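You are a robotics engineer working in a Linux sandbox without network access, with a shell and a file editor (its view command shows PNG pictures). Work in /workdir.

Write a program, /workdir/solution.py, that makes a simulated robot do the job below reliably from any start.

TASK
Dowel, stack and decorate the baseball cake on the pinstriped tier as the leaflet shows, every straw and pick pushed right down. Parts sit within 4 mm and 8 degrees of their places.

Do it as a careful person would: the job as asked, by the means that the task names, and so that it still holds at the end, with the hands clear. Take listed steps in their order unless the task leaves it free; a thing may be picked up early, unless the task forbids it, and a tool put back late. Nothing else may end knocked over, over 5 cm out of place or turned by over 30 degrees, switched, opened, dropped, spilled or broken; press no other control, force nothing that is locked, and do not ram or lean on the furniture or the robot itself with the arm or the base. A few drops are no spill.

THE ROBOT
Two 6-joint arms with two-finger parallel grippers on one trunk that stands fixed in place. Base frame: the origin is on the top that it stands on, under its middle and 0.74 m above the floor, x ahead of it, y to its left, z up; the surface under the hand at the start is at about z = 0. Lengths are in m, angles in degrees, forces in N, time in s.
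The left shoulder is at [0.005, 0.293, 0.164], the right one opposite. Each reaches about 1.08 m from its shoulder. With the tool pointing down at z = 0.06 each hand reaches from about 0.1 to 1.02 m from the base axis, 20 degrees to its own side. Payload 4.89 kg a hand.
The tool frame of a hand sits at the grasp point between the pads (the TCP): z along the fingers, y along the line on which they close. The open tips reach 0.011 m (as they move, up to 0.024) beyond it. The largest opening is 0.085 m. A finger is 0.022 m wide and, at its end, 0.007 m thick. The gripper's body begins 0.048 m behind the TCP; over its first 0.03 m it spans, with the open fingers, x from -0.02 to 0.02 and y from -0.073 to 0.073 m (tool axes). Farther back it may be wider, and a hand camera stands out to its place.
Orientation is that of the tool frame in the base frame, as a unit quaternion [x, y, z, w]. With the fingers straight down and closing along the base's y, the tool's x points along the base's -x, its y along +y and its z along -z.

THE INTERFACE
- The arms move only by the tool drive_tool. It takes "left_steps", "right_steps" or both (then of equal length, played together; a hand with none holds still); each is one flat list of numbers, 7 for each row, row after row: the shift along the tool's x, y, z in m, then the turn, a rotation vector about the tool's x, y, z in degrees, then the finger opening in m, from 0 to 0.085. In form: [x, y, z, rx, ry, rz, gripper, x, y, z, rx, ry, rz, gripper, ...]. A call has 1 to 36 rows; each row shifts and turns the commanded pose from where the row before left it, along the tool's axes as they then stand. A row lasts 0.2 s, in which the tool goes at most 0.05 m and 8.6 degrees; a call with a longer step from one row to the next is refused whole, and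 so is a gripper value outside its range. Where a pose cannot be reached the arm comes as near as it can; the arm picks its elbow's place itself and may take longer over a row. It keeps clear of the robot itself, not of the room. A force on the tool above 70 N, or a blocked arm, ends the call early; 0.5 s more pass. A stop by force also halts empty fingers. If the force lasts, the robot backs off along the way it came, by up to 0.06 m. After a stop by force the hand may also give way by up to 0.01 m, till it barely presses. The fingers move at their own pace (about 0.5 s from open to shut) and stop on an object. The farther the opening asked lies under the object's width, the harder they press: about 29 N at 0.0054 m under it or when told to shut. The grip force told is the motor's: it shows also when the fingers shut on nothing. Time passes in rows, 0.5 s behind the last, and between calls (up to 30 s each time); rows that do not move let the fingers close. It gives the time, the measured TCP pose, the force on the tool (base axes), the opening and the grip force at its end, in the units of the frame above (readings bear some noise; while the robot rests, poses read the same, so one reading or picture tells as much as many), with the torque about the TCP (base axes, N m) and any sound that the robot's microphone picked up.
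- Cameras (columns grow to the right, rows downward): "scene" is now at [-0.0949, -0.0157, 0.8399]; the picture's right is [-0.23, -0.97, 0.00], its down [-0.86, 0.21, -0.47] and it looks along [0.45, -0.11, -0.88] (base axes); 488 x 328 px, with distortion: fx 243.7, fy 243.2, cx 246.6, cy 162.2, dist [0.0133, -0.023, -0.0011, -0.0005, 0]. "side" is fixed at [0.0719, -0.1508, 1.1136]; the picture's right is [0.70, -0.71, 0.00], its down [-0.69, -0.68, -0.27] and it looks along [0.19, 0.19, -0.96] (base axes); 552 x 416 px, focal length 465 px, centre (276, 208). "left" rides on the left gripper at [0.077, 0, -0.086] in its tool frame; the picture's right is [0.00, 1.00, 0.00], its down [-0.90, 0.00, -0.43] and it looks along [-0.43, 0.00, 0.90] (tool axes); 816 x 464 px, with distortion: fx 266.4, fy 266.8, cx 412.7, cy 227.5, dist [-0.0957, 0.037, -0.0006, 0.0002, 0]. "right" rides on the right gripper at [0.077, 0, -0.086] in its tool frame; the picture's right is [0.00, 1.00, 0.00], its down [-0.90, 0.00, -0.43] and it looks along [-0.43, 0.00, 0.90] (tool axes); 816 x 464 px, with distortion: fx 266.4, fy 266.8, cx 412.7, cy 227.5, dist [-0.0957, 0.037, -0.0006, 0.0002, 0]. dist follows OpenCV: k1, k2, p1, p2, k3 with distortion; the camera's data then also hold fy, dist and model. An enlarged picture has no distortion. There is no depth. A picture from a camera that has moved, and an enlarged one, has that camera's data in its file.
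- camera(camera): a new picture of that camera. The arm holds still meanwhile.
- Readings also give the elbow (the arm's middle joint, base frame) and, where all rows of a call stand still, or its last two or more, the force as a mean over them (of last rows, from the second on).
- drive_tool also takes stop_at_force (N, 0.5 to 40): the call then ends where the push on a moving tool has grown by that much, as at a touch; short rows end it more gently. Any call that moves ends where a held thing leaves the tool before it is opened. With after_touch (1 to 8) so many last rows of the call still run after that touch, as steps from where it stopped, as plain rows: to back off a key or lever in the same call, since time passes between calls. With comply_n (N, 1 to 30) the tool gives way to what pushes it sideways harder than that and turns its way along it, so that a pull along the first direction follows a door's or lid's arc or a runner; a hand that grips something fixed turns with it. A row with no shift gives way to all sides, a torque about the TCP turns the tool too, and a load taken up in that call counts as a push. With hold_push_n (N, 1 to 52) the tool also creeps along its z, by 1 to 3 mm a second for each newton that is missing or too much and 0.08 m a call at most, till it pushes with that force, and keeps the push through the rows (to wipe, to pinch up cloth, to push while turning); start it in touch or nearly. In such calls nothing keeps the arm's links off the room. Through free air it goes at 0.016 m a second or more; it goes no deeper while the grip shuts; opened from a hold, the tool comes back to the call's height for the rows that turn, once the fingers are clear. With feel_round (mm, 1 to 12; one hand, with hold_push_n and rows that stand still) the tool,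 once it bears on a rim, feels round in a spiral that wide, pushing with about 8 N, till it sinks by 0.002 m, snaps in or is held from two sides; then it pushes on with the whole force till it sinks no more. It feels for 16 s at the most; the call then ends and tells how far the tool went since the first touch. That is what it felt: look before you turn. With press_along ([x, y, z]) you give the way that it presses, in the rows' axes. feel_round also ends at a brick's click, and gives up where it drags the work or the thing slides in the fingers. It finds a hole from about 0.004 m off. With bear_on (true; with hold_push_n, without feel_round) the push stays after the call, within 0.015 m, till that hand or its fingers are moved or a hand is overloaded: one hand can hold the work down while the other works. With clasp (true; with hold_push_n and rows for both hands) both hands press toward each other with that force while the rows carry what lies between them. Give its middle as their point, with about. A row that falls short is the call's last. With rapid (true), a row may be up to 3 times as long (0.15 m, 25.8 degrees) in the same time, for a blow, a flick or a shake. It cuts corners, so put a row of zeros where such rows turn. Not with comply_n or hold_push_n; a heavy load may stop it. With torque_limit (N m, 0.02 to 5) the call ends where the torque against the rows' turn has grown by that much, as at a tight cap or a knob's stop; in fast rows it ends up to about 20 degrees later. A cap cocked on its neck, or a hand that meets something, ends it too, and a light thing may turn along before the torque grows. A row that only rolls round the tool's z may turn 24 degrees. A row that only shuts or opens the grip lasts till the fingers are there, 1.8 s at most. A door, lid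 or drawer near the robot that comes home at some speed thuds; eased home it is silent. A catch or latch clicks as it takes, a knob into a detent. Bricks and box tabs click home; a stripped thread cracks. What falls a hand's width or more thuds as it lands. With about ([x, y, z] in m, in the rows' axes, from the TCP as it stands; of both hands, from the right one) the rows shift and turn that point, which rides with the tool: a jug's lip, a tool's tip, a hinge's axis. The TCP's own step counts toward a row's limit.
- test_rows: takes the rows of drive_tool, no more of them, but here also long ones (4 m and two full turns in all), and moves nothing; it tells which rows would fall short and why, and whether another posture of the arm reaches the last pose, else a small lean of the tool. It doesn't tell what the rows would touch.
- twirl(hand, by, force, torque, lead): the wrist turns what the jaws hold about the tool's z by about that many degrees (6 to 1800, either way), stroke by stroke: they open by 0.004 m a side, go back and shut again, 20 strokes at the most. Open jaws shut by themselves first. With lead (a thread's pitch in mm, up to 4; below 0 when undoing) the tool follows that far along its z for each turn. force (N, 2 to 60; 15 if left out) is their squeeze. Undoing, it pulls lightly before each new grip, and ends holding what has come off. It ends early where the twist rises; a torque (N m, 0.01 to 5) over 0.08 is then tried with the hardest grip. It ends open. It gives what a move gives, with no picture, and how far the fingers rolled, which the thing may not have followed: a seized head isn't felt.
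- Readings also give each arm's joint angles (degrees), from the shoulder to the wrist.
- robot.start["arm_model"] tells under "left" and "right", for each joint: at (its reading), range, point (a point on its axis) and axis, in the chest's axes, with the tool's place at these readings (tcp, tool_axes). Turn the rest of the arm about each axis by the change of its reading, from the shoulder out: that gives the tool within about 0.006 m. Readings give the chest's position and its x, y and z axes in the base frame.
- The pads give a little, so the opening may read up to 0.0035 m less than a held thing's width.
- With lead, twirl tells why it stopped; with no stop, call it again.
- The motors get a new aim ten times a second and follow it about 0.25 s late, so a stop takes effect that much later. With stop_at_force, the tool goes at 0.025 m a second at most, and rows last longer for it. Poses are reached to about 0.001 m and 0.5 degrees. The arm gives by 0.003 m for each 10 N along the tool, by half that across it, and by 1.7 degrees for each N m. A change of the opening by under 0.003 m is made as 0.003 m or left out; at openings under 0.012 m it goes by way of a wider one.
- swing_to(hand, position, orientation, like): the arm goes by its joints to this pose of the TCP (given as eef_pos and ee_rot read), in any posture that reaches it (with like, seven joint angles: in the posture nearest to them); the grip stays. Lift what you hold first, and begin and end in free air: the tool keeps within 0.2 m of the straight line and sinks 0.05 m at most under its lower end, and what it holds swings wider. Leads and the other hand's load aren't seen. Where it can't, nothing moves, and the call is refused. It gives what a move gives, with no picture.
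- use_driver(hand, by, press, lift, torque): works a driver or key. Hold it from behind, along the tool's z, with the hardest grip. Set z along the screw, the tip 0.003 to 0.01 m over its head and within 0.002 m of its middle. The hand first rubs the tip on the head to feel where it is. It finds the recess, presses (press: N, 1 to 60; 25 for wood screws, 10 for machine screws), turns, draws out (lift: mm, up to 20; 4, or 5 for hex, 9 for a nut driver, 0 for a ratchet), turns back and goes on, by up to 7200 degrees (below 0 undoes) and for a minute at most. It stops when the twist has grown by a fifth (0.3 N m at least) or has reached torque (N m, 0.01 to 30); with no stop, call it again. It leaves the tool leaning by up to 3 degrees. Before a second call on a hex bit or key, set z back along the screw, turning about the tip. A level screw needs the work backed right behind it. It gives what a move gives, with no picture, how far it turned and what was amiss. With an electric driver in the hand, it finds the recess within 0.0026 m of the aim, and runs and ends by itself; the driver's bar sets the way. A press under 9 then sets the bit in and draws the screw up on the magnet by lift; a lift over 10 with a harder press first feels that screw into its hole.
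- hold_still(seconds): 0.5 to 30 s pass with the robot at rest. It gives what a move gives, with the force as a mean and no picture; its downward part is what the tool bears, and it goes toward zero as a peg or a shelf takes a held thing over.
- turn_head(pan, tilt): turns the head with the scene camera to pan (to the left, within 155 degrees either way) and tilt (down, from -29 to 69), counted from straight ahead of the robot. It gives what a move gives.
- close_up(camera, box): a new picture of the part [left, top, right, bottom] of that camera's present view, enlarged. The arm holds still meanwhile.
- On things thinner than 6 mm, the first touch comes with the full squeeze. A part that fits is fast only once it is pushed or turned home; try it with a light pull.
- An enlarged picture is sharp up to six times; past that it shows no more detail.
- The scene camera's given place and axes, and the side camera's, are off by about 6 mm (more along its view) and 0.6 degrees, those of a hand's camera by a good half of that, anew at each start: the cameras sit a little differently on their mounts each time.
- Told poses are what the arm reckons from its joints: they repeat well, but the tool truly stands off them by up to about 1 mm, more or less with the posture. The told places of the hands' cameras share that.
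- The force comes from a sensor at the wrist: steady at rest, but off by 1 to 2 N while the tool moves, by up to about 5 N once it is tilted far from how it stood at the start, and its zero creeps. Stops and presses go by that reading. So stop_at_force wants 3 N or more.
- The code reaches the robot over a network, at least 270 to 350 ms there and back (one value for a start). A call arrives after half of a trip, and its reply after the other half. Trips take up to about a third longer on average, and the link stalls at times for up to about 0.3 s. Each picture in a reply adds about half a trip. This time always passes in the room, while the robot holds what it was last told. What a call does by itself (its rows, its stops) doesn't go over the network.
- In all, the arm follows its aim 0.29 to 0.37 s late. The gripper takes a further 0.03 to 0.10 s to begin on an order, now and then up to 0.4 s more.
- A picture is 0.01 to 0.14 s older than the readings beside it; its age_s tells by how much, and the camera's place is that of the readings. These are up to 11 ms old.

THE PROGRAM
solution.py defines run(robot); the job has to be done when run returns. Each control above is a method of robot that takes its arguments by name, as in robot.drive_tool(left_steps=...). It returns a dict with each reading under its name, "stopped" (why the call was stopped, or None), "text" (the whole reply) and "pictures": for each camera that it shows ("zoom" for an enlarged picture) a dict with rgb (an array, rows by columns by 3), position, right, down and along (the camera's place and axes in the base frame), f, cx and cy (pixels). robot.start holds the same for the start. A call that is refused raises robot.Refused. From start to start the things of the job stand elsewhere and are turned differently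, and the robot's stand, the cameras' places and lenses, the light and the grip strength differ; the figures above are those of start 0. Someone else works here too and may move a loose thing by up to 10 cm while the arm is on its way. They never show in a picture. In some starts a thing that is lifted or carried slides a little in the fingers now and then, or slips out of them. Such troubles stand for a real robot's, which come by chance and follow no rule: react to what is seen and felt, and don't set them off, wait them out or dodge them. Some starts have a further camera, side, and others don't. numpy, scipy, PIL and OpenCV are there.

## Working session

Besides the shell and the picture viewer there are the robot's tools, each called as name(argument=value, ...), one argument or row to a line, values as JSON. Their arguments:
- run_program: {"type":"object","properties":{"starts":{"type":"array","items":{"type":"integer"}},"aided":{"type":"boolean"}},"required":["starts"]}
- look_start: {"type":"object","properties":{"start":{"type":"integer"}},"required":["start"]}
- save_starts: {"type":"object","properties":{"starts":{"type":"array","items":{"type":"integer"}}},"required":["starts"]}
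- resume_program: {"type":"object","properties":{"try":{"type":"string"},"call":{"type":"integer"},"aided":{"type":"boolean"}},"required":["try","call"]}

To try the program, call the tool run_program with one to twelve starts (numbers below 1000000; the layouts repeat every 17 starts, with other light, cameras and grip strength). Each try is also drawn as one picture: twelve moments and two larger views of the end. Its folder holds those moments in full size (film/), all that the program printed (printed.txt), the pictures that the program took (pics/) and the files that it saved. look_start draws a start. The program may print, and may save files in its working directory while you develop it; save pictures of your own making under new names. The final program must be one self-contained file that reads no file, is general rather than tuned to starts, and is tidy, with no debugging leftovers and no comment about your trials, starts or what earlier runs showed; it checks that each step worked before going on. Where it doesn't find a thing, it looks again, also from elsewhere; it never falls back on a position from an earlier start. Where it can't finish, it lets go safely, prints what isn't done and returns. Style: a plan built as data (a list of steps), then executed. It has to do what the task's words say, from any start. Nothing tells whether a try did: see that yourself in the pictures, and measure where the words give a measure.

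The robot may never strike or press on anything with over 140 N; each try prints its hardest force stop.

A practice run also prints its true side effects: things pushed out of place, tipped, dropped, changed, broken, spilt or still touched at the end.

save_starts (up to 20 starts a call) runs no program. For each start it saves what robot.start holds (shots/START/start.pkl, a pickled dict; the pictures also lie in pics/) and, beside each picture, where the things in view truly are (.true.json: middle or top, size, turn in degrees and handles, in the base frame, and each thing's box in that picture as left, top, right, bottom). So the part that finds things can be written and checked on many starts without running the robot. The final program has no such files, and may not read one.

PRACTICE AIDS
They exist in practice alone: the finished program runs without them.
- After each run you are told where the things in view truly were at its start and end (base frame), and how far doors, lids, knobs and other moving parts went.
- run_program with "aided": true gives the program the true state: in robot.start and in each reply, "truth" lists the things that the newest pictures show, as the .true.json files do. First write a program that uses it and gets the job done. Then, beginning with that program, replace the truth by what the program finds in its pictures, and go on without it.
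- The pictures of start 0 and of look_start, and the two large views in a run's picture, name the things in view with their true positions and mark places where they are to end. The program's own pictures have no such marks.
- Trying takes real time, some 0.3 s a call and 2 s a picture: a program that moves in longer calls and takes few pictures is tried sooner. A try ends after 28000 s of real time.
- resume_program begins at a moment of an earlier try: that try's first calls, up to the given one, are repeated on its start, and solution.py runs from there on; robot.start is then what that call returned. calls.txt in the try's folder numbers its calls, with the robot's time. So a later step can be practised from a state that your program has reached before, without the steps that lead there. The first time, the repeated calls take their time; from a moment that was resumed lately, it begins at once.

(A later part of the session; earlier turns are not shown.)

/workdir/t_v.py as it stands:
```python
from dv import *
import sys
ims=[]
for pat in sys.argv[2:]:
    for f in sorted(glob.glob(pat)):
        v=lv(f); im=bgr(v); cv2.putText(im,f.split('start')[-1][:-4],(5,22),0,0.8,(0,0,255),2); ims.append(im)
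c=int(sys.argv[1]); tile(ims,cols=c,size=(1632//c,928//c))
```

run_program(
  starts=[58,67,65,63,57,68,71,73,77,81,83,72],
  aided=true,
)

```text
start 58: the program ran to its end; ended at 1045 s after 412 calls; force stops 0; side effects: none; picture: runs/057_start58/film.png
truly, at the start (base frame, m): pinstriped tier middle [0.352, -0.223, 0.054], turned -90.0 degrees; grass tier middle [0.442, 0.009, 0.031], turned -87.0 degrees; baseball tier middle [0.517, -0.555, 0.039], turned -144.0 degrees; long dowel straw middle [0.238, -0.054, 0.067], turned 86.0 degrees; long dowel straw middle [0.291, 0.034, 0.067], turned 86.0 degrees; long dowel straw middle [0.288, -0.011, 0.067], turned 86.0 degrees; long dowel straw middle [0.284, -0.057, 0.067], turned 86.0 degrees; short dowel straw middle [0.249, 0.084, 0.049], turned 86.0 degrees; short dowel straw middle [0.245, 0.038, 0.049], turned 86.0 degrees; short dowel straw middle [0.242, -0.008, 0.049], turned 86.0 degrees; centre rod middle [0.295, 0.08, 0.099], turned 86.0 degrees; bat candle middle [0.331, -0.486, 0.063], turned 95.0 degrees; bat candle middle [0.335, -0.532, 0.063], turned 95.0 degrees; bat candle middle [0.339, -0.578, 0.063], turned 95.0 degrees; bat candle middle [0.343, -0.624, 0.063], turned 95.0 degrees; bat candle middle [0.381, -0.528, 0.063], turned 95.0 degrees
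truly, at the end (base frame, m): pinstriped tier middle [0.352, -0.224, 0.054], turned -90.0 degrees; grass tier middle [0.353, -0.224, 0.138], turned -90.0 degrees; baseball tier middle [0.352, -0.224, 0.208], turned -90.0 degrees; long dowel straw middle [0.382, -0.254, 0.059], turned 45.0 degrees; long dowel straw middle [0.321, -0.194, 0.059], turned 79.0 degrees; long dowel straw middle [0.321, -0.254, 0.059], turned 50.0 degrees; long dowel straw middle [0.382, -0.193, 0.059], turned 68.0 degrees; short dowel straw middle [0.384, -0.223, 0.14], turned 127.0 degrees; short dowel straw middle [0.337, -0.196, 0.14], turned 124.0 degrees; short dowel straw middle [0.338, -0.251, 0.14], turned 84.0 degrees; centre rod middle [0.352, -0.223, 0.106], turned 66.0 degrees; bat candle middle [0.265, -0.224, 0.128], turned 63.0 degrees; bat candle middle [0.279, -0.269, 0.128], turned 95.0 degrees; bat candle middle [0.277, -0.177, 0.128], turned 87.0 degrees; bat candle middle [0.314, -0.146, 0.128], turned -177.0 degrees; bat candle middle [0.314, -0.3, 0.128], turned 95.0 degrees
done

start 67: the program ran to its end; ended at 1046 s after 416 calls; force stops 0; side effects: none; picture: runs/057_start67/film.png
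truly, at the start (base frame, m): pinstriped tier middle [0.34, -0.032, 0.054], turned -90.0 degrees; grass tier middle [0.435, 0.193, 0.031], turned -85.0 degrees; baseball tier middle [0.588, -0.234, 0.039], turned -64.0 degrees; long dowel straw middle [0.182, 0.147, 0.067], turned 86.0 degrees; long dowel straw middle [0.234, 0.235, 0.067], turned 86.0 degrees; long dowel straw middle [0.231, 0.189, 0.067], turned 86.0 degrees; long dowel straw middle [0.228, 0.144, 0.067], turned 86.0 degrees; short dowel straw middle [0.192, 0.284, 0.049], turned 86.0 degrees; short dowel straw middle [0.188, 0.238, 0.049], turned 86.0 degrees; short dowel straw middle [0.185, 0.193, 0.049], turned 86.0 degrees; centre rod middle [0.237, 0.281, 0.099], turned 86.0 degrees; bat candle middle [0.214, -0.277, 0.063], turned 117.0 degrees; bat candle middle [0.235, -0.318, 0.063], turned 117.0 degrees; bat candle middle [0.256, -0.359, 0.063], turned 117.0 degrees; bat candle middle [0.276, -0.4, 0.063], turned 117.0 degrees; bat candle middle [0.276, -0.297, 0.063], turned 117.0 degrees
truly, at the end (base frame, m): pinstriped tier middle [0.34, -0.032, 0.054], turned -90.0 degrees; grass tier middle [0.341, -0.032, 0.138], turned -90.0 degrees; baseball tier middle [0.341, -0.032, 0.208], turned -91.0 degrees; long dowel straw middle [0.37, -0.062, 0.059], turned 83.0 degrees; long dowel straw middle [0.309, -0.002, 0.059], turned 52.0 degrees; long dowel straw middle [0.309, -0.063, 0.059], turned 71.0 degrees; long dowel straw middle [0.37, -0.002, 0.059], turned 90.0 degrees; short dowel straw middle [0.372, -0.032, 0.14], turned -34.0 degrees; short dowel straw middle [0.326, -0.005, 0.14], turned 86.0 degrees; short dowel straw middle [0.326, -0.059, 0.14], turned 60.0 degrees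; centre rod middle [0.34, -0.032, 0.106], turned 45.0 degrees; bat candle middle [0.266, 0.012, 0.128], turned -173.0 degrees; bat candle middle [0.254, -0.032, 0.128], turned -153.0 degrees; bat candle middle [0.267, -0.078, 0.128], turned -173.0 degrees; bat candle middle [0.302, -0.11, 0.128], turned 166.0 degrees; bat candle middle [0.302, 0.045, 0.128], turned 106.0 degrees
done

start 65: the program ran to its end; ended at 1018 s after 434 calls; force stops 0; side effects: none; picture: runs/057_start65/film.png
truly, at the start (base frame, m): pinstriped tier middle [0.365, -0.132, 0.054], turned -88.0 degrees; grass tier middle [0.433, 0.105, 0.031], turned -91.0 degrees; baseball tier middle [0.535, -0.433, 0.039], turned -11.0 degrees; long dowel straw middle [0.217, 0.068, 0.067], turned 84.0 degrees; long dowel straw middle [0.272, 0.155, 0.067], turned 84.0 degrees; long dowel straw middle [0.267, 0.109, 0.067], turned 84.0 degrees; long dowel straw middle [0.263, 0.063, 0.067], turned 84.0 degrees; short dowel straw middle [0.231, 0.205, 0.049], turned 84.0 degrees; short dowel straw middle [0.226, 0.159, 0.049], turned 84.0 degrees; short dowel straw middle [0.222, 0.113, 0.049], turned 84.0 degrees; centre rod middle [0.276, 0.201, 0.099], turned 84.0 degrees; bat candle middle [0.222, -0.362, 0.063], turned 80.0 degrees; bat candle middle [0.214, -0.407, 0.063], turned 80.0 degrees; bat candle middle [0.206, -0.453, 0.063], turned 80.0 degrees; bat candle middle [0.198, -0.498, 0.063], turned 80.0 degrees; bat candle middle [0.26, -0.415, 0.063], turned 80.0 degrees
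truly, at the end (base frame, m): pinstriped tier middle [0.365, -0.132, 0.054], turned -88.0 degrees; grass tier middle [0.365, -0.132, 0.138], turned -88.0 degrees; baseball tier middle [0.659, -0.585, 0.039], turned -16.0 degrees; long dowel straw middle [0.396, -0.161, 0.059], turned 78.0 degrees; long dowel straw middle [0.334, -0.103, 0.059], turned 59.0 degrees; long dowel straw middle [0.336, -0.163, 0.059], turned 67.0 degrees; long dowel straw middle [0.394, -0.101, 0.059], turned 82.0 degrees; short dowel straw middle [0.396, -0.13, 0.14], turned 125.0 degrees; short dowel straw middle [0.348, -0.105, 0.14], turned 98.0 degrees; short dowel straw middle [0.35, -0.159, 0.14], turned 71.0 degrees; centre rod middle [0.366, -0.132, 0.106], turned 53.0 degrees; bat candle middle [0.222, -0.362, 0.063], turned 80.0 degrees; bat candle middle [0.214, -0.407, 0.063], turned 80.0 degrees; bat candle middle [0.206, -0.453, 0.063], turned 80.0 degrees; bat candle middle [0.198, -0.498, 0.063], turned 80.0 degrees; bat candle middle [0.26, -0.415, 0.063], turned 80.0 degrees
ball: the ball has slipped out
the ball cannot be found again
ball: the ball cannot be found again
the ball cannot be found again
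ball: the ball cannot be found again
the ball cannot be found again
ball: the ball cannot be found again
the ball cannot be found again
ball: the ball cannot be found again
the ball cannot be found again
ball: the ball cannot be found again
the ball cannot be found again
ball: the ball cannot be found again
the ball cannot be found again
ball: the ball cannot be found again
not done: ball, candle 1, candle 2, candle 3, candle 4, candle 5, red pennant, yellow pennant, star

start 63: the program ran to its end; ended at 1243 s after 437 calls; force stops 0; side effects: none; picture: runs/057_start63/film.png
truly, at the start (base frame, m): pinstriped tier middle [0.315, -0.431, 0.054], turned -94.0 degrees; grass tier middle [0.382, -0.194, 0.031], turned -95.0 degrees; baseball tier middle [0.424, -0.78, 0.039], turned 90.0 degrees; long dowel straw middle [0.163, -0.24, 0.067], turned 96.0 degrees; long dowel straw middle [0.199, -0.144, 0.067], turned 96.0 degrees; long dowel straw middle [0.203, -0.189, 0.067], turned 96.0 degrees; long dowel straw middle [0.208, -0.235, 0.067], turned 96.0 degrees; short dowel straw middle [0.148, -0.103, 0.049], turned 96.0 degrees; short dowel straw middle [0.153, -0.148, 0.049], turned 96.0 degrees; short dowel straw middle [0.158, -0.194, 0.049], turned 96.0 degrees; centre rod middle [0.194, -0.098, 0.099], turned 96.0 degrees; bat candle middle [0.113, -0.61, 0.063], turned 93.0 degrees; bat candle middle [0.116, -0.656, 0.063], turned 93.0 degrees; bat candle middle [0.119, -0.702, 0.063], turned 93.0 degrees; bat candle middle [0.122, -0.748, 0.063], turned 93.0 degrees; bat candle middle [0.162, -0.653, 0.063], turned 93.0 degrees
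truly, at the end (base frame, m): pinstriped tier middle [0.341, -0.565, 0.054], turned -96.0 degrees; grass tier middle [0.34, -0.563, 0.138], turned -96.0 degrees; baseball tier middle [0.34, -0.565, 0.208], turned -96.0 degrees; long dowel straw middle [0.368, -0.598, 0.059], turned 35.0 degrees; long dowel straw middle [0.315, -0.532, 0.059], turned 28.0 degrees; long dowel straw middle [0.307, -0.592, 0.059], turned 12.0 degrees; long dowel straw middle [0.374, -0.538, 0.059], turned 55.0 degrees; short dowel straw middle [0.371, -0.566, 0.14], turned 76.0 degrees; short dowel straw middle [0.328, -0.534, 0.14], turned 50.0 degrees; short dowel straw middle [0.322, -0.588, 0.14], turned 6.0 degrees; centre rod middle [0.341, -0.564, 0.106], turned 6.0 degrees; bat candle middle [0.256, -0.557, 0.128], turned -116.0 degrees; bat candle middle [0.264, -0.603, 0.128], turned -96.0 degrees; bat candle middle [0.296, -0.638, 0.128], turned -146.0 degrees; bat candle middle [0.311, -0.484, 0.128], turned 34.0 degrees; bat candle middle [0.273, -0.513, 0.128], turned 123.0 degrees
yellow pennant: the yellow pennant is not seen to be home
yellow pennant: the yellow pennant is not seen to be home
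yellow pennant: the yellow pennant is not seen to be home
yellow pennant: the yellow pennant is not seen to be home
not done: yellow pennant

start 57: the program ran to its end; ended at 1051 s after 421 calls; force stops 0; side effects: none; picture: runs/057_start57/film.png
truly, at the start (base frame, m): pinstriped tier middle [0.354, -0.025, 0.054], turned 89.0 degrees; grass tier middle [0.418, 0.243, 0.031], turned -73.0 degrees; baseball tier middle [0.49, -0.252, 0.039], turned 164.0 degrees; long dowel straw middle [0.207, 0.169, 0.067], turned 78.0 degrees; long dowel straw middle [0.271, 0.249, 0.067], turned 78.0 degrees; long dowel straw middle [0.261, 0.204, 0.067], turned 78.0 degrees; long dowel straw middle [0.251, 0.159, 0.067], turned 78.0 degrees; short dowel straw middle [0.236, 0.304, 0.049], turned 78.0 degrees; short dowel straw middle [0.226, 0.259, 0.049], turned 78.0 degrees; short dowel straw middle [0.216, 0.214, 0.049], turned 78.0 degrees; centre rod middle [0.281, 0.294, 0.099], turned 78.0 degrees; bat candle middle [0.161, -0.271, 0.063], turned 113.0 degrees; bat candle middle [0.179, -0.313, 0.063], turned 113.0 degrees; bat candle middle [0.197, -0.355, 0.063], turned 113.0 degrees; bat candle middle [0.215, -0.398, 0.063], turned 113.0 degrees; bat candle middle [0.221, -0.295, 0.063], turned 113.0 degrees
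truly, at the end (base frame, m): pinstriped tier middle [0.355, -0.024, 0.054], turned 89.0 degrees; grass tier middle [0.353, -0.024, 0.138], turned -29.0 degrees; baseball tier middle [0.354, -0.026, 0.208], turned 89.0 degrees; long dowel straw middle [0.324, 0.006, 0.059], turned 73.0 degrees; long dowel straw middle [0.384, -0.056, 0.059], turned 34.0 degrees; long dowel straw middle [0.385, 0.005, 0.059], turned 56.0 degrees; long dowel straw middle [0.324, -0.055, 0.059], turned 63.0 degrees; short dowel straw middle [0.368, 0.003, 0.14], turned 72.0 degrees; short dowel straw middle [0.321, -0.025, 0.14], turned 48.0 degrees; short dowel straw middle [0.368, -0.051, 0.14], turned 64.0 degrees; centre rod middle [0.354, -0.025, 0.106], turned 37.0 degrees; bat candle middle [0.392, 0.051, 0.128], turned 143.0 degrees; bat candle middle [0.429, -0.072, 0.128], turned 176.0 degrees; bat candle middle [0.441, -0.025, 0.128], turned -27.0 degrees; bat candle middle [0.428, 0.02, 0.128], turned 152.0 degrees; bat candle middle [0.39, -0.101, 0.128], turned 71.0 degrees
grass tier: the grass tier has slipped out
candle 3: the candle has slipped out
done

start 68: the program ran to its end; ended at 767 s after 275 calls; force stops 0; side effects: none; picture: runs/057_start68/film.png
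truly, at the start (base frame, m): pinstriped tier middle [0.359, -0.081, 0.054], turned -88.0 degrees; grass tier middle [0.398, 0.171, 0.031], turned -90.0 degrees; baseball tier middle [0.427, -0.385, 0.039], turned -58.0 degrees; long dowel straw middle [0.157, 0.104, 0.067], turned 93.0 degrees; long dowel straw middle [0.197, 0.199, 0.067], turned 93.0 degrees; long dowel straw middle [0.2, 0.153, 0.067], turned 93.0 degrees; long dowel straw middle [0.203, 0.107, 0.067], turned 93.0 degrees; short dowel straw middle [0.148, 0.242, 0.049], turned 93.0 degrees; short dowel straw middle [0.151, 0.196, 0.049], turned 93.0 degrees; short dowel straw middle [0.154, 0.15, 0.049], turned 93.0 degrees; centre rod middle [0.194, 0.245, 0.099], turned 93.0 degrees; bat candle middle [0.159, -0.284, 0.063], turned 118.0 degrees; bat candle middle [0.181, -0.325, 0.063], turned 118.0 degrees; bat candle middle [0.202, -0.365, 0.063], turned 118.0 degrees; bat candle middle [0.224, -0.406, 0.063], turned 118.0 degrees; bat candle middle [0.221, -0.303, 0.063], turned 118.0 degrees
truly, at the end (base frame, m): pinstriped tier middle [0.359, -0.081, 0.054], turned -88.0 degrees; grass tier middle [0.358, -0.081, 0.138], turned -89.0 degrees; baseball tier middle [0.457, -0.447, 0.039], turned -57.0 degrees; long dowel straw middle [0.391, -0.11, 0.059], turned 91.0 degrees; long dowel straw middle [0.328, -0.051, 0.059], turned 76.0 degrees; long dowel straw middle [0.329, -0.112, 0.059], turned 82.0 degrees; long dowel straw middle [0.388, -0.05, 0.059], turned 90.0 degrees; short dowel straw middle [0.389, -0.08, 0.14], turned 56.0 degrees; short dowel straw middle [0.342, -0.055, 0.14], turned 142.0 degrees; short dowel straw middle [0.343, -0.108, 0.14], turned 88.0 degrees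; centre rod middle [0.359, -0.081, 0.106], turned 66.0 degrees; bat candle middle [0.159, -0.284, 0.063], turned 118.0 degrees; bat candle middle [0.181, -0.325, 0.063], turned 118.0 degrees; bat candle middle [0.202, -0.365, 0.063], turned 118.0 degrees; bat candle middle [0.224, -0.406, 0.063], turned 118.0 degrees; bat candle middle [0.221, -0.303, 0.063], turned 118.0 degrees
ball: the ball is not where it was
ball: no arm can get there
ball: no arm can get there
ball: no arm can get there
ball: no arm can get there
ball: no arm can get there
ball: no arm can get there
ball: no arm can get there
not done: ball, candle 1, candle 2, candle 3, candle 4, candle 5, red pennant, yellow pennant, star

start 71: the program ran to its end; ended at 1089 s after 413 calls; force stops 0; side effects: none; picture: runs/057_start71/film.png
truly, at the start (base frame, m): pinstriped tier middle [0.362, -0.035, 0.054], turned -91.0 degrees; grass tier middle [0.345, 0.266, 0.031], turned -91.0 degrees; baseball tier middle [0.373, -0.254, 0.039], turned 93.0 degrees; long dowel straw middle [0.151, 0.171, 0.067], turned 80.0 degrees; long dowel straw middle [0.212, 0.254, 0.067], turned 80.0 degrees; long dowel straw middle [0.204, 0.208, 0.067], turned 80.0 degrees; long dowel straw middle [0.196, 0.163, 0.067], turned 80.0 degrees; short dowel straw middle [0.175, 0.307, 0.049], turned 80.0 degrees; short dowel straw middle [0.167, 0.262, 0.049], turned 80.0 degrees; short dowel straw middle [0.159, 0.216, 0.049], turned 80.0 degrees; centre rod middle [0.22, 0.299, 0.099], turned 80.0 degrees; bat candle middle [0.177, -0.244, 0.063], turned 102.0 degrees; bat candle middle [0.186, -0.289, 0.063], turned 102.0 degrees; bat candle middle [0.196, -0.334, 0.063], turned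 102.0 degrees; bat candle middle [0.205, -0.379, 0.063], turned 102.0 degrees; bat candle middle [0.231, -0.28, 0.063], turned 102.0 degrees
truly, at the end (base frame, m): pinstriped tier middle [0.362, -0.035, 0.054], turned -91.0 degrees; grass tier middle [0.361, -0.036, 0.138], turned -90.0 degrees; baseball tier middle [0.362, -0.036, 0.208], turned -93.0 degrees; long dowel straw middle [0.392, -0.066, 0.059], turned 91.0 degrees; long dowel straw middle [0.332, -0.004, 0.059], turned 54.0 degrees; long dowel straw middle [0.332, -0.065, 0.059], turned 55.0 degrees; long dowel straw middle [0.394, -0.005, 0.059], turned 79.0 degrees; short dowel straw middle [0.391, -0.035, 0.14], turned -55.0 degrees; short dowel straw middle [0.345, -0.009, 0.14], turned 94.0 degrees; short dowel straw middle [0.345, -0.063, 0.14], turned 71.0 degrees; centre rod middle [0.362, -0.035, 0.106], turned 30.0 degrees; bat candle middle [0.322, -0.11, 0.128], turned 152.0 degrees; bat candle middle [0.29, 0.011, 0.128], turned 172.0 degrees; bat candle middle [0.288, -0.079, 0.128], turned -169.0 degrees; bat candle middle [0.276, -0.034, 0.128], turned -59.0 degrees; bat candle middle [0.326, 0.041, 0.128], turned 101.0 degrees
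done

start 73: the program ran to its end; ended at 1079 s after 419 calls; force stops 0; side effects: none; picture: runs/057_start73/film.png
truly, at the start (base frame, m): pinstriped tier middle [0.298, -0.067, 0.054], turned -92.0 degrees; grass tier middle [0.399, 0.203, 0.031], turned -90.0 degrees; baseball tier middle [0.404, -0.3, 0.039], turned -174.0 degrees; long dowel straw middle [0.218, 0.12, 0.067], turned 97.0 degrees; long dowel straw middle [0.254, 0.217, 0.067], turned 97.0 degrees; long dowel straw middle [0.259, 0.171, 0.067], turned 97.0 degrees; long dowel straw middle [0.264, 0.125, 0.067], turned 97.0 degrees; short dowel straw middle [0.203, 0.257, 0.049], turned 97.0 degrees; short dowel straw middle [0.208, 0.211, 0.049], turned 97.0 degrees; short dowel straw middle [0.213, 0.166, 0.049], turned 97.0 degrees; centre rod middle [0.248, 0.262, 0.099], turned 97.0 degrees; bat candle middle [0.153, -0.308, 0.063], turned 115.0 degrees; bat candle middle [0.173, -0.349, 0.063], turned 115.0 degrees; bat candle middle [0.193, -0.391, 0.063], turned 115.0 degrees; bat candle middle [0.212, -0.433, 0.063], turned 115.0 degrees; bat candle middle [0.214, -0.33, 0.063], turned 115.0 degrees
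truly, at the end (base frame, m): pinstriped tier middle [0.297, -0.067, 0.054], turned -91.0 degrees; grass tier middle [0.298, -0.068, 0.138], turned -92.0 degrees; baseball tier middle [0.298, -0.066, 0.208], turned -93.0 degrees; long dowel straw middle [0.326, -0.098, 0.059], turned 89.0 degrees; long dowel straw middle [0.267, -0.036, 0.059], turned 70.0 degrees; long dowel straw middle [0.266, -0.096, 0.059], turned 63.0 degrees; long dowel straw middle [0.327, -0.038, 0.059], turned 77.0 degrees; short dowel straw middle [0.329, -0.07, 0.14], turned 54.0 degrees; short dowel straw middle [0.283, -0.041, 0.14], turned 98.0 degrees; short dowel straw middle [0.282, -0.095, 0.14], turned 51.0 degrees; centre rod middle [0.297, -0.067, 0.106], turned 50.0 degrees; bat candle middle [0.225, -0.019, 0.128], turned -174.0 degrees; bat candle middle [0.21, -0.066, 0.128], turned -146.0 degrees; bat candle middle [0.222, -0.11, 0.128], turned -105.0 degrees; bat candle middle [0.257, -0.143, 0.128], turned -5.0 degrees; bat candle middle [0.261, 0.011, 0.128], turned 106.0 degrees
ball: the ball is not where it was
done

start 77: the program ran to its end; ended at 1028 s after 420 calls; force stops 0; side effects: none; picture: runs/057_start77/film.png
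truly, at the start (base frame, m): pinstriped tier middle [0.39, -0.124, 0.054], turned -90.0 degrees; grass tier middle [0.433, 0.146, 0.031], turned -93.0 degrees; baseball tier middle [0.566, -0.334, 0.039], turned -18.0 degrees; long dowel straw middle [0.197, 0.059, 0.067], turned 107.0 degrees; long dowel straw middle [0.214, 0.161, 0.067], turned 107.0 degrees; long dowel straw middle [0.227, 0.117, 0.067], turned 107.0 degrees; long dowel straw middle [0.241, 0.073, 0.067], turned 107.0 degrees; short dowel straw middle [0.156, 0.191, 0.049], turned 107.0 degrees; short dowel straw middle [0.17, 0.147, 0.049], turned 107.0 degrees; short dowel straw middle [0.183, 0.103, 0.049], turned 107.0 degrees; centre rod middle [0.2, 0.205, 0.099], turned 107.0 degrees; bat candle middle [0.289, -0.353, 0.063], turned 84.0 degrees; bat candle middle [0.284, -0.399, 0.063], turned 84.0 degrees; bat candle middle [0.279, -0.444, 0.063], turned 84.0 degrees; bat candle middle [0.274, -0.49, 0.063], turned 84.0 degrees; bat candle middle [0.33, -0.404, 0.063], turned 84.0 degrees
truly, at the end (base frame, m): pinstriped tier middle [0.389, -0.125, 0.054], turned -90.0 degrees; grass tier middle [0.388, -0.125, 0.138], turned -90.0 degrees; baseball tier middle [0.39, -0.124, 0.208], turned -89.0 degrees; long dowel straw middle [0.42, -0.154, 0.059], turned 101.0 degrees; long dowel straw middle [0.359, -0.094, 0.059], turned 89.0 degrees; long dowel straw middle [0.359, -0.154, 0.059], turned 94.0 degrees; long dowel straw middle [0.42, -0.095, 0.059], turned 99.0 degrees; short dowel straw middle [0.419, -0.124, 0.14], turned 137.0 degrees; short dowel straw middle [0.372, -0.098, 0.14], turned 152.0 degrees; short dowel straw middle [0.372, -0.151, 0.14], turned 103.0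 degrees; centre rod middle [0.389, -0.124, 0.106], turned 87.0 degrees; bat candle middle [0.351, -0.202, 0.128], turned 134.0 degrees; bat candle middle [0.316, -0.17, 0.128], turned 94.0 degrees; bat candle middle [0.304, -0.124, 0.128], turned -46.0 degrees; bat candle middle [0.317, -0.079, 0.128], turned -127.0 degrees; bat candle middle [0.351, -0.046, 0.128], turned 104.0 degrees
done

start 81: the program ran to its end; ended at 1035 s after 434 calls; force stops 0; side effects: none; picture: runs/057_start81/film.png
truly, at the start (base frame, m): pinstriped tier middle [0.266, -0.078, 0.054], turned -86.0 degrees; grass tier middle [0.386, 0.207, 0.031], turned -89.0 degrees; baseball tier middle [0.575, -0.311, 0.039], turned 59.0 degrees; long dowel straw middle [0.133, 0.124, 0.067], turned 69.0 degrees; long dowel straw middle [0.209, 0.193, 0.067], turned 69.0 degrees; long dowel straw middle [0.193, 0.15, 0.067], turned 69.0 degrees; long dowel straw middle [0.176, 0.108, 0.067], turned 69.0 degrees; short dowel straw middle [0.183, 0.253, 0.049], turned 69.0 degrees; short dowel straw middle [0.166, 0.21, 0.049], turned 69.0 degrees; centre rod middle [0.226, 0.236, 0.099], turned 69.0 degrees; bat candle middle [0.244, -0.295, 0.063], turned 104.0 degrees; bat candle middle [0.255, -0.339, 0.063], turned 104.0 degrees; bat candle middle [0.266, -0.384, 0.063], turned 104.0 degrees; bat candle middle [0.277, -0.429, 0.063], turned 104.0 degrees; bat candle middle [0.299, -0.328, 0.063], turned 104.0 degrees; pennant middle [0.281, -0.256, 0.072], turned 104.0 degrees
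truly, at the end (base frame, m): pinstriped tier middle [0.266, -0.078, 0.054], turned -86.0 degrees; grass tier middle [0.266, -0.08, 0.138], turned -86.0 degrees; baseball tier middle [0.396, -0.17, 0.039], turned 65.0 degrees; long dowel straw middle [0.293, -0.046, 0.059], turned 66.0 degrees; long dowel straw middle [0.233, -0.05, 0.059], turned 39.0 degrees; long dowel straw middle [0.238, -0.111, 0.059], turned 56.0 degrees; long dowel straw middle [0.298, -0.107, 0.059], turned 65.0 degrees; centre rod middle [0.266, -0.079, 0.106], turned 32.0 degrees; bat candle middle [0.244, -0.295, 0.063], turned 104.0 degrees; bat candle middle [0.255, -0.339, 0.063], turned 104.0 degrees; bat candle middle [0.266, -0.384, 0.063], turned 104.0 degrees; bat candle middle [0.277, -0.429, 0.063], turned 104.0 degrees; bat candle middle [0.299, -0.328, 0.063], turned 104.0 degrees; pennant middle [0.281, -0.256, 0.072], turned 104.0 degrees; pennant middle [0.328, -0.445, 0.072], turned -76.0 degrees; star topper middle [0.31, -0.373, 0.061], turned -76.0 degrees
ball: the ball has slipped out
the ball cannot be found again
ball: the ball cannot be found again
the ball cannot be found again
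ball: the ball cannot be found again
the ball cannot be found again
ball: the ball cannot be found again
the ball cannot be found again
ball: the ball cannot be found again
the ball cannot be found again
ball: the ball cannot be found again
the ball cannot be found again
ball: the ball cannot be found again
the ball cannot be found again
ball: the ball cannot be found again
not done: ball, candle 1, candle 2, candle 3, candle 4, candle 5, red pennant, yellow pennant, star

start 83: the program ran to its end; ended at 1221 s after 471 calls; force stops 0; side effects: none; picture: runs/057_start83/film.png
truly, at the start (base frame, m): pinstriped tier middle [0.384, -0.128, 0.054], turned -94.0 degrees; grass tier middle [0.404, 0.168, 0.031], turned -86.0 degrees; baseball tier middle [0.518, -0.33, 0.039], turned 94.0 degrees; long dowel straw middle [0.16, 0.064, 0.067], turned 85.0 degrees; long dowel straw middle [0.214, 0.152, 0.067], turned 85.0 degrees; long dowel straw middle [0.21, 0.106, 0.067], turned 85.0 degrees; long dowel straw middle [0.206, 0.061, 0.067], turned 85.0 degrees; short dowel straw middle [0.172, 0.202, 0.049], turned 85.0 degrees; short dowel straw middle [0.168, 0.156, 0.049], turned 85.0 degrees; short dowel straw middle [0.164, 0.11, 0.049], turned 85.0 degrees; centre rod middle [0.217, 0.198, 0.099], turned 85.0 degrees; bat candle middle [0.264, -0.359, 0.063], turned 62.0 degrees; bat candle middle [0.242, -0.4, 0.063], turned 62.0 degrees; bat candle middle [0.22, -0.44, 0.063], turned 62.0 degrees; bat candle middle [0.198, -0.481, 0.063], turned 62.0 degrees; bat candle middle [0.282, -0.422, 0.063], turned 62.0 degrees
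truly, at the end (base frame, m): pinstriped tier middle [0.384, -0.128, 0.054], turned -94.0 degrees; grass tier middle [0.382, -0.128, 0.138], turned -94.0 degrees; baseball tier middle [0.384, -0.129, 0.208], turned -95.0 degrees; long dowel straw middle [0.412, -0.16, 0.059], turned 96.0 degrees; long dowel straw middle [0.356, -0.096, 0.059], turned 79.0 degrees; long dowel straw middle [0.351, -0.156, 0.059], turned 75.0 degrees; long dowel straw middle [0.417, -0.1, 0.059], turned 84.0 degrees; short dowel straw middle [0.413, -0.131, 0.14], turned 73.0 degrees; short dowel straw middle [0.368, -0.1, 0.14], turned 119.0 degrees; short dowel straw middle [0.365, -0.155, 0.14], turned 94.0 degrees; centre rod middle [0.383, -0.128, 0.106], turned 66.0 degrees; bat candle middle [0.342, -0.202, 0.128], turned -48.0 degrees; bat candle middle [0.315, -0.078, 0.128], turned 171.0 degrees; bat candle middle [0.307, -0.168, 0.128], turned -168.0 degrees; bat candle middle [0.298, -0.122, 0.128], turned -79.0 degrees; bat candle middle [0.352, -0.049, 0.128], turned 104.0 degrees
grass tier: the grass tier has slipped out
yellow pennant: the hole is not where it was
yellow pennant: the yellow pennant is not where it was
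yellow pennant: the yellow pennant is not where it was
yellow pennant: the yellow pennant is not where it was
not done: yellow pennant

start 72: the program ran to its end; ended at 1216 s after 442 calls; force stops 0; side effects: none; picture: runs/057_start72/film.png
truly, at the start (base frame, m): pinstriped tier middle [0.315, -0.429, 0.054], turned -94.0 degrees; grass tier middle [0.431, -0.18, 0.031], turned -86.0 degrees; baseball tier middle [0.369, -0.666, 0.039], turned -27.0 degrees; long dowel straw middle [0.26, -0.231, 0.067], turned 90.0 degrees; long dowel straw middle [0.306, -0.139, 0.067], turned 90.0 degrees; long dowel straw middle [0.306, -0.185, 0.067], turned 90.0 degrees; long dowel straw middle [0.306, -0.231, 0.067], turned 90.0 degrees; short dowel straw middle [0.26, -0.093, 0.049], turned 90.0 degrees; short dowel straw middle [0.26, -0.139, 0.049], turned 90.0 degrees; short dowel straw middle [0.26, -0.185, 0.049], turned 90.0 degrees; centre rod middle [0.306, -0.093, 0.099], turned 90.0 degrees; bat candle middle [0.189, -0.653, 0.063], turned 86.0 degrees; bat candle middle [0.185, -0.698, 0.063], turned 86.0 degrees; bat candle middle [0.182, -0.744, 0.063], turned 86.0 degrees; bat candle middle [0.178, -0.79, 0.063], turned 86.0 degrees; bat candle middle [0.231, -0.702, 0.063], turned 86.0 degrees
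truly, at the end (base frame, m): pinstriped tier middle [0.385, -0.487, 0.054], turned -93.0 degrees; grass tier middle [0.383, -0.488, 0.138], turned -93.0 degrees; baseball tier middle [0.385, -0.489, 0.208], turned -93.0 degrees; long dowel straw middle [0.413, -0.519, 0.059], turned 36.0 degrees; long dowel straw middle [0.356, -0.456, 0.059], turned 34.0 degrees; long dowel straw middle [0.353, -0.516, 0.059], turned 34.0 degrees; long dowel straw middle [0.417, -0.459, 0.059], turned 45.0 degrees; short dowel straw middle [0.414, -0.49, 0.14], turned 25.0 degrees; short dowel straw middle [0.369, -0.461, 0.14], turned 52.0 degrees; short dowel straw middle [0.366, -0.515, 0.14], turned 15.0 degrees; centre rod middle [0.384, -0.488, 0.106], turned 13.0 degrees; bat candle middle [0.299, -0.482, 0.128], turned 55.0 degrees; bat candle middle [0.309, -0.529, 0.128], turned 96.0 degrees; bat candle middle [0.342, -0.562, 0.128], turned -144.0 degrees; bat candle middle [0.352, -0.408, 0.128], turned 19.0 degrees; bat candle middle [0.315, -0.438, 0.128], turned 125.0 degrees
grass tier: the fingers do not get down beside the board
done
```

```bash
cd /workdir; for s in 65 81 68; do echo "--- $s"; grep -h " measured" runs/057_start$s/log.txt | cut -c1-330; grep -A12 -m1 "== ball" runs/057_start$s/log.txt | cut -c1-200; done; python3 t_v.py 3 $(ls runs/057_start65/*relocate* | head -3) $(ls runs/057_start81/*relocate* | head -3)
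```

```text
--- 65
  92 measured base [ 0.3648 -0.1304] -178.1 grass [0.4333 0.1047] 59.1 rack [ 0.2325 -0.4327] 80.0 rack [0.2468 0.1337] 84.5 ball [ 0.5346 -0.4317] 259.5 Room(right_wall=-0.6264467996827434, leaflet_foot=0.5253333333333333, leaflet_end=-0.21137964213175772, neighbour=0.2615367899953005)
 576 == ball
 582 measure ball 0.98 [0. 0.]
 586 stance right 0.3 0
 597 rod 0.66 [-0.4  1.4  0. ]
 602 ball [-0.1 -0.2  0. ]
 607 ball [0.  0.1 0. ]
 626 pinch [ -0.7   0.1 -25.8] 0.0815 12.8
 643 TROUBLE the ball has slipped out
 643 == ball
 649 measure base 0.99 [0. 0.]
 652 measure ball -0.6 [-24. -24.]
 677 measure ball -0.57 [-24. -24.]
 698 TROUBLE the ball cannot be found again
--- 81
  94 measured base [ 0.2647 -0.0773] -175.8 grass [0.3865 0.207 ] 61.6 rack [ 0.2813 -0.3544] 103.5 rack [0.1798 0.1801] 69.0 ball [ 0.5735 -0.3095] -30.5 Room(right_wall=-0.5771198049229472, leaflet_foot=0.4705, leaflet_end=-0.1862632952839562, neighbour=0.30970951226784893)
 551 == ball
 561 measure ball 0.97 [0. 0.]
 561 stance right 0.4 0
 576 rod 0.64 [-1.6  0.2  0. ]
 585 ball [-0.2 -0.1  0. ]
 590 ball [ 0.5 -0.4  0. ]
 608 pinch [  0.3  -0.2 -26.1] 0.0803 14.1
 626 TROUBLE the ball has slipped out
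 626 == ball
 633 measure base 0.99 [0. 0.]
 637 measure ball 0.32 [-12. -22.]
 665 measure ball 0.31 [-12. -22.]
 685 TROUBLE the ball cannot be found again
--- 68
  87 measured base [ 0.3583 -0.082 ] -178.4 grass [0.3973 0.1718] 59.1 rack [ 0.2112 -0.3352] 117.5 rack [0.175  0.1756] 93.0 ball [ 0.4261 -0.3856] 213.0 Room(right_wall=-0.5790993255707912, leaflet_foot=0.5203038021434216, leaflet_end=-0.13503837899136328, neighbour=0.30270916489165334)
 539 == ball
 544 measure ball 0.95 [0. 0.]
 548 stance right 1.1 11
 559 rod 0.66 [ 0.5 -2.3  0. ]
 563 ball [ 0.3 -0.1  0. ]
 572 TROUBLE the ball is not where it was
 572 == ball
 576 measure base 0.99 [0. 0.]
 580 measure ball 0.19 [ 20. -14.]
 584 measure ball 0.94 [0. 0.]
 584 room 88 -4.242640687119285 [-0.015  0.015  0.   ]
 602 measure ball 0.93 [0. 0.]
 602 TROUBLE no arm can get there
```

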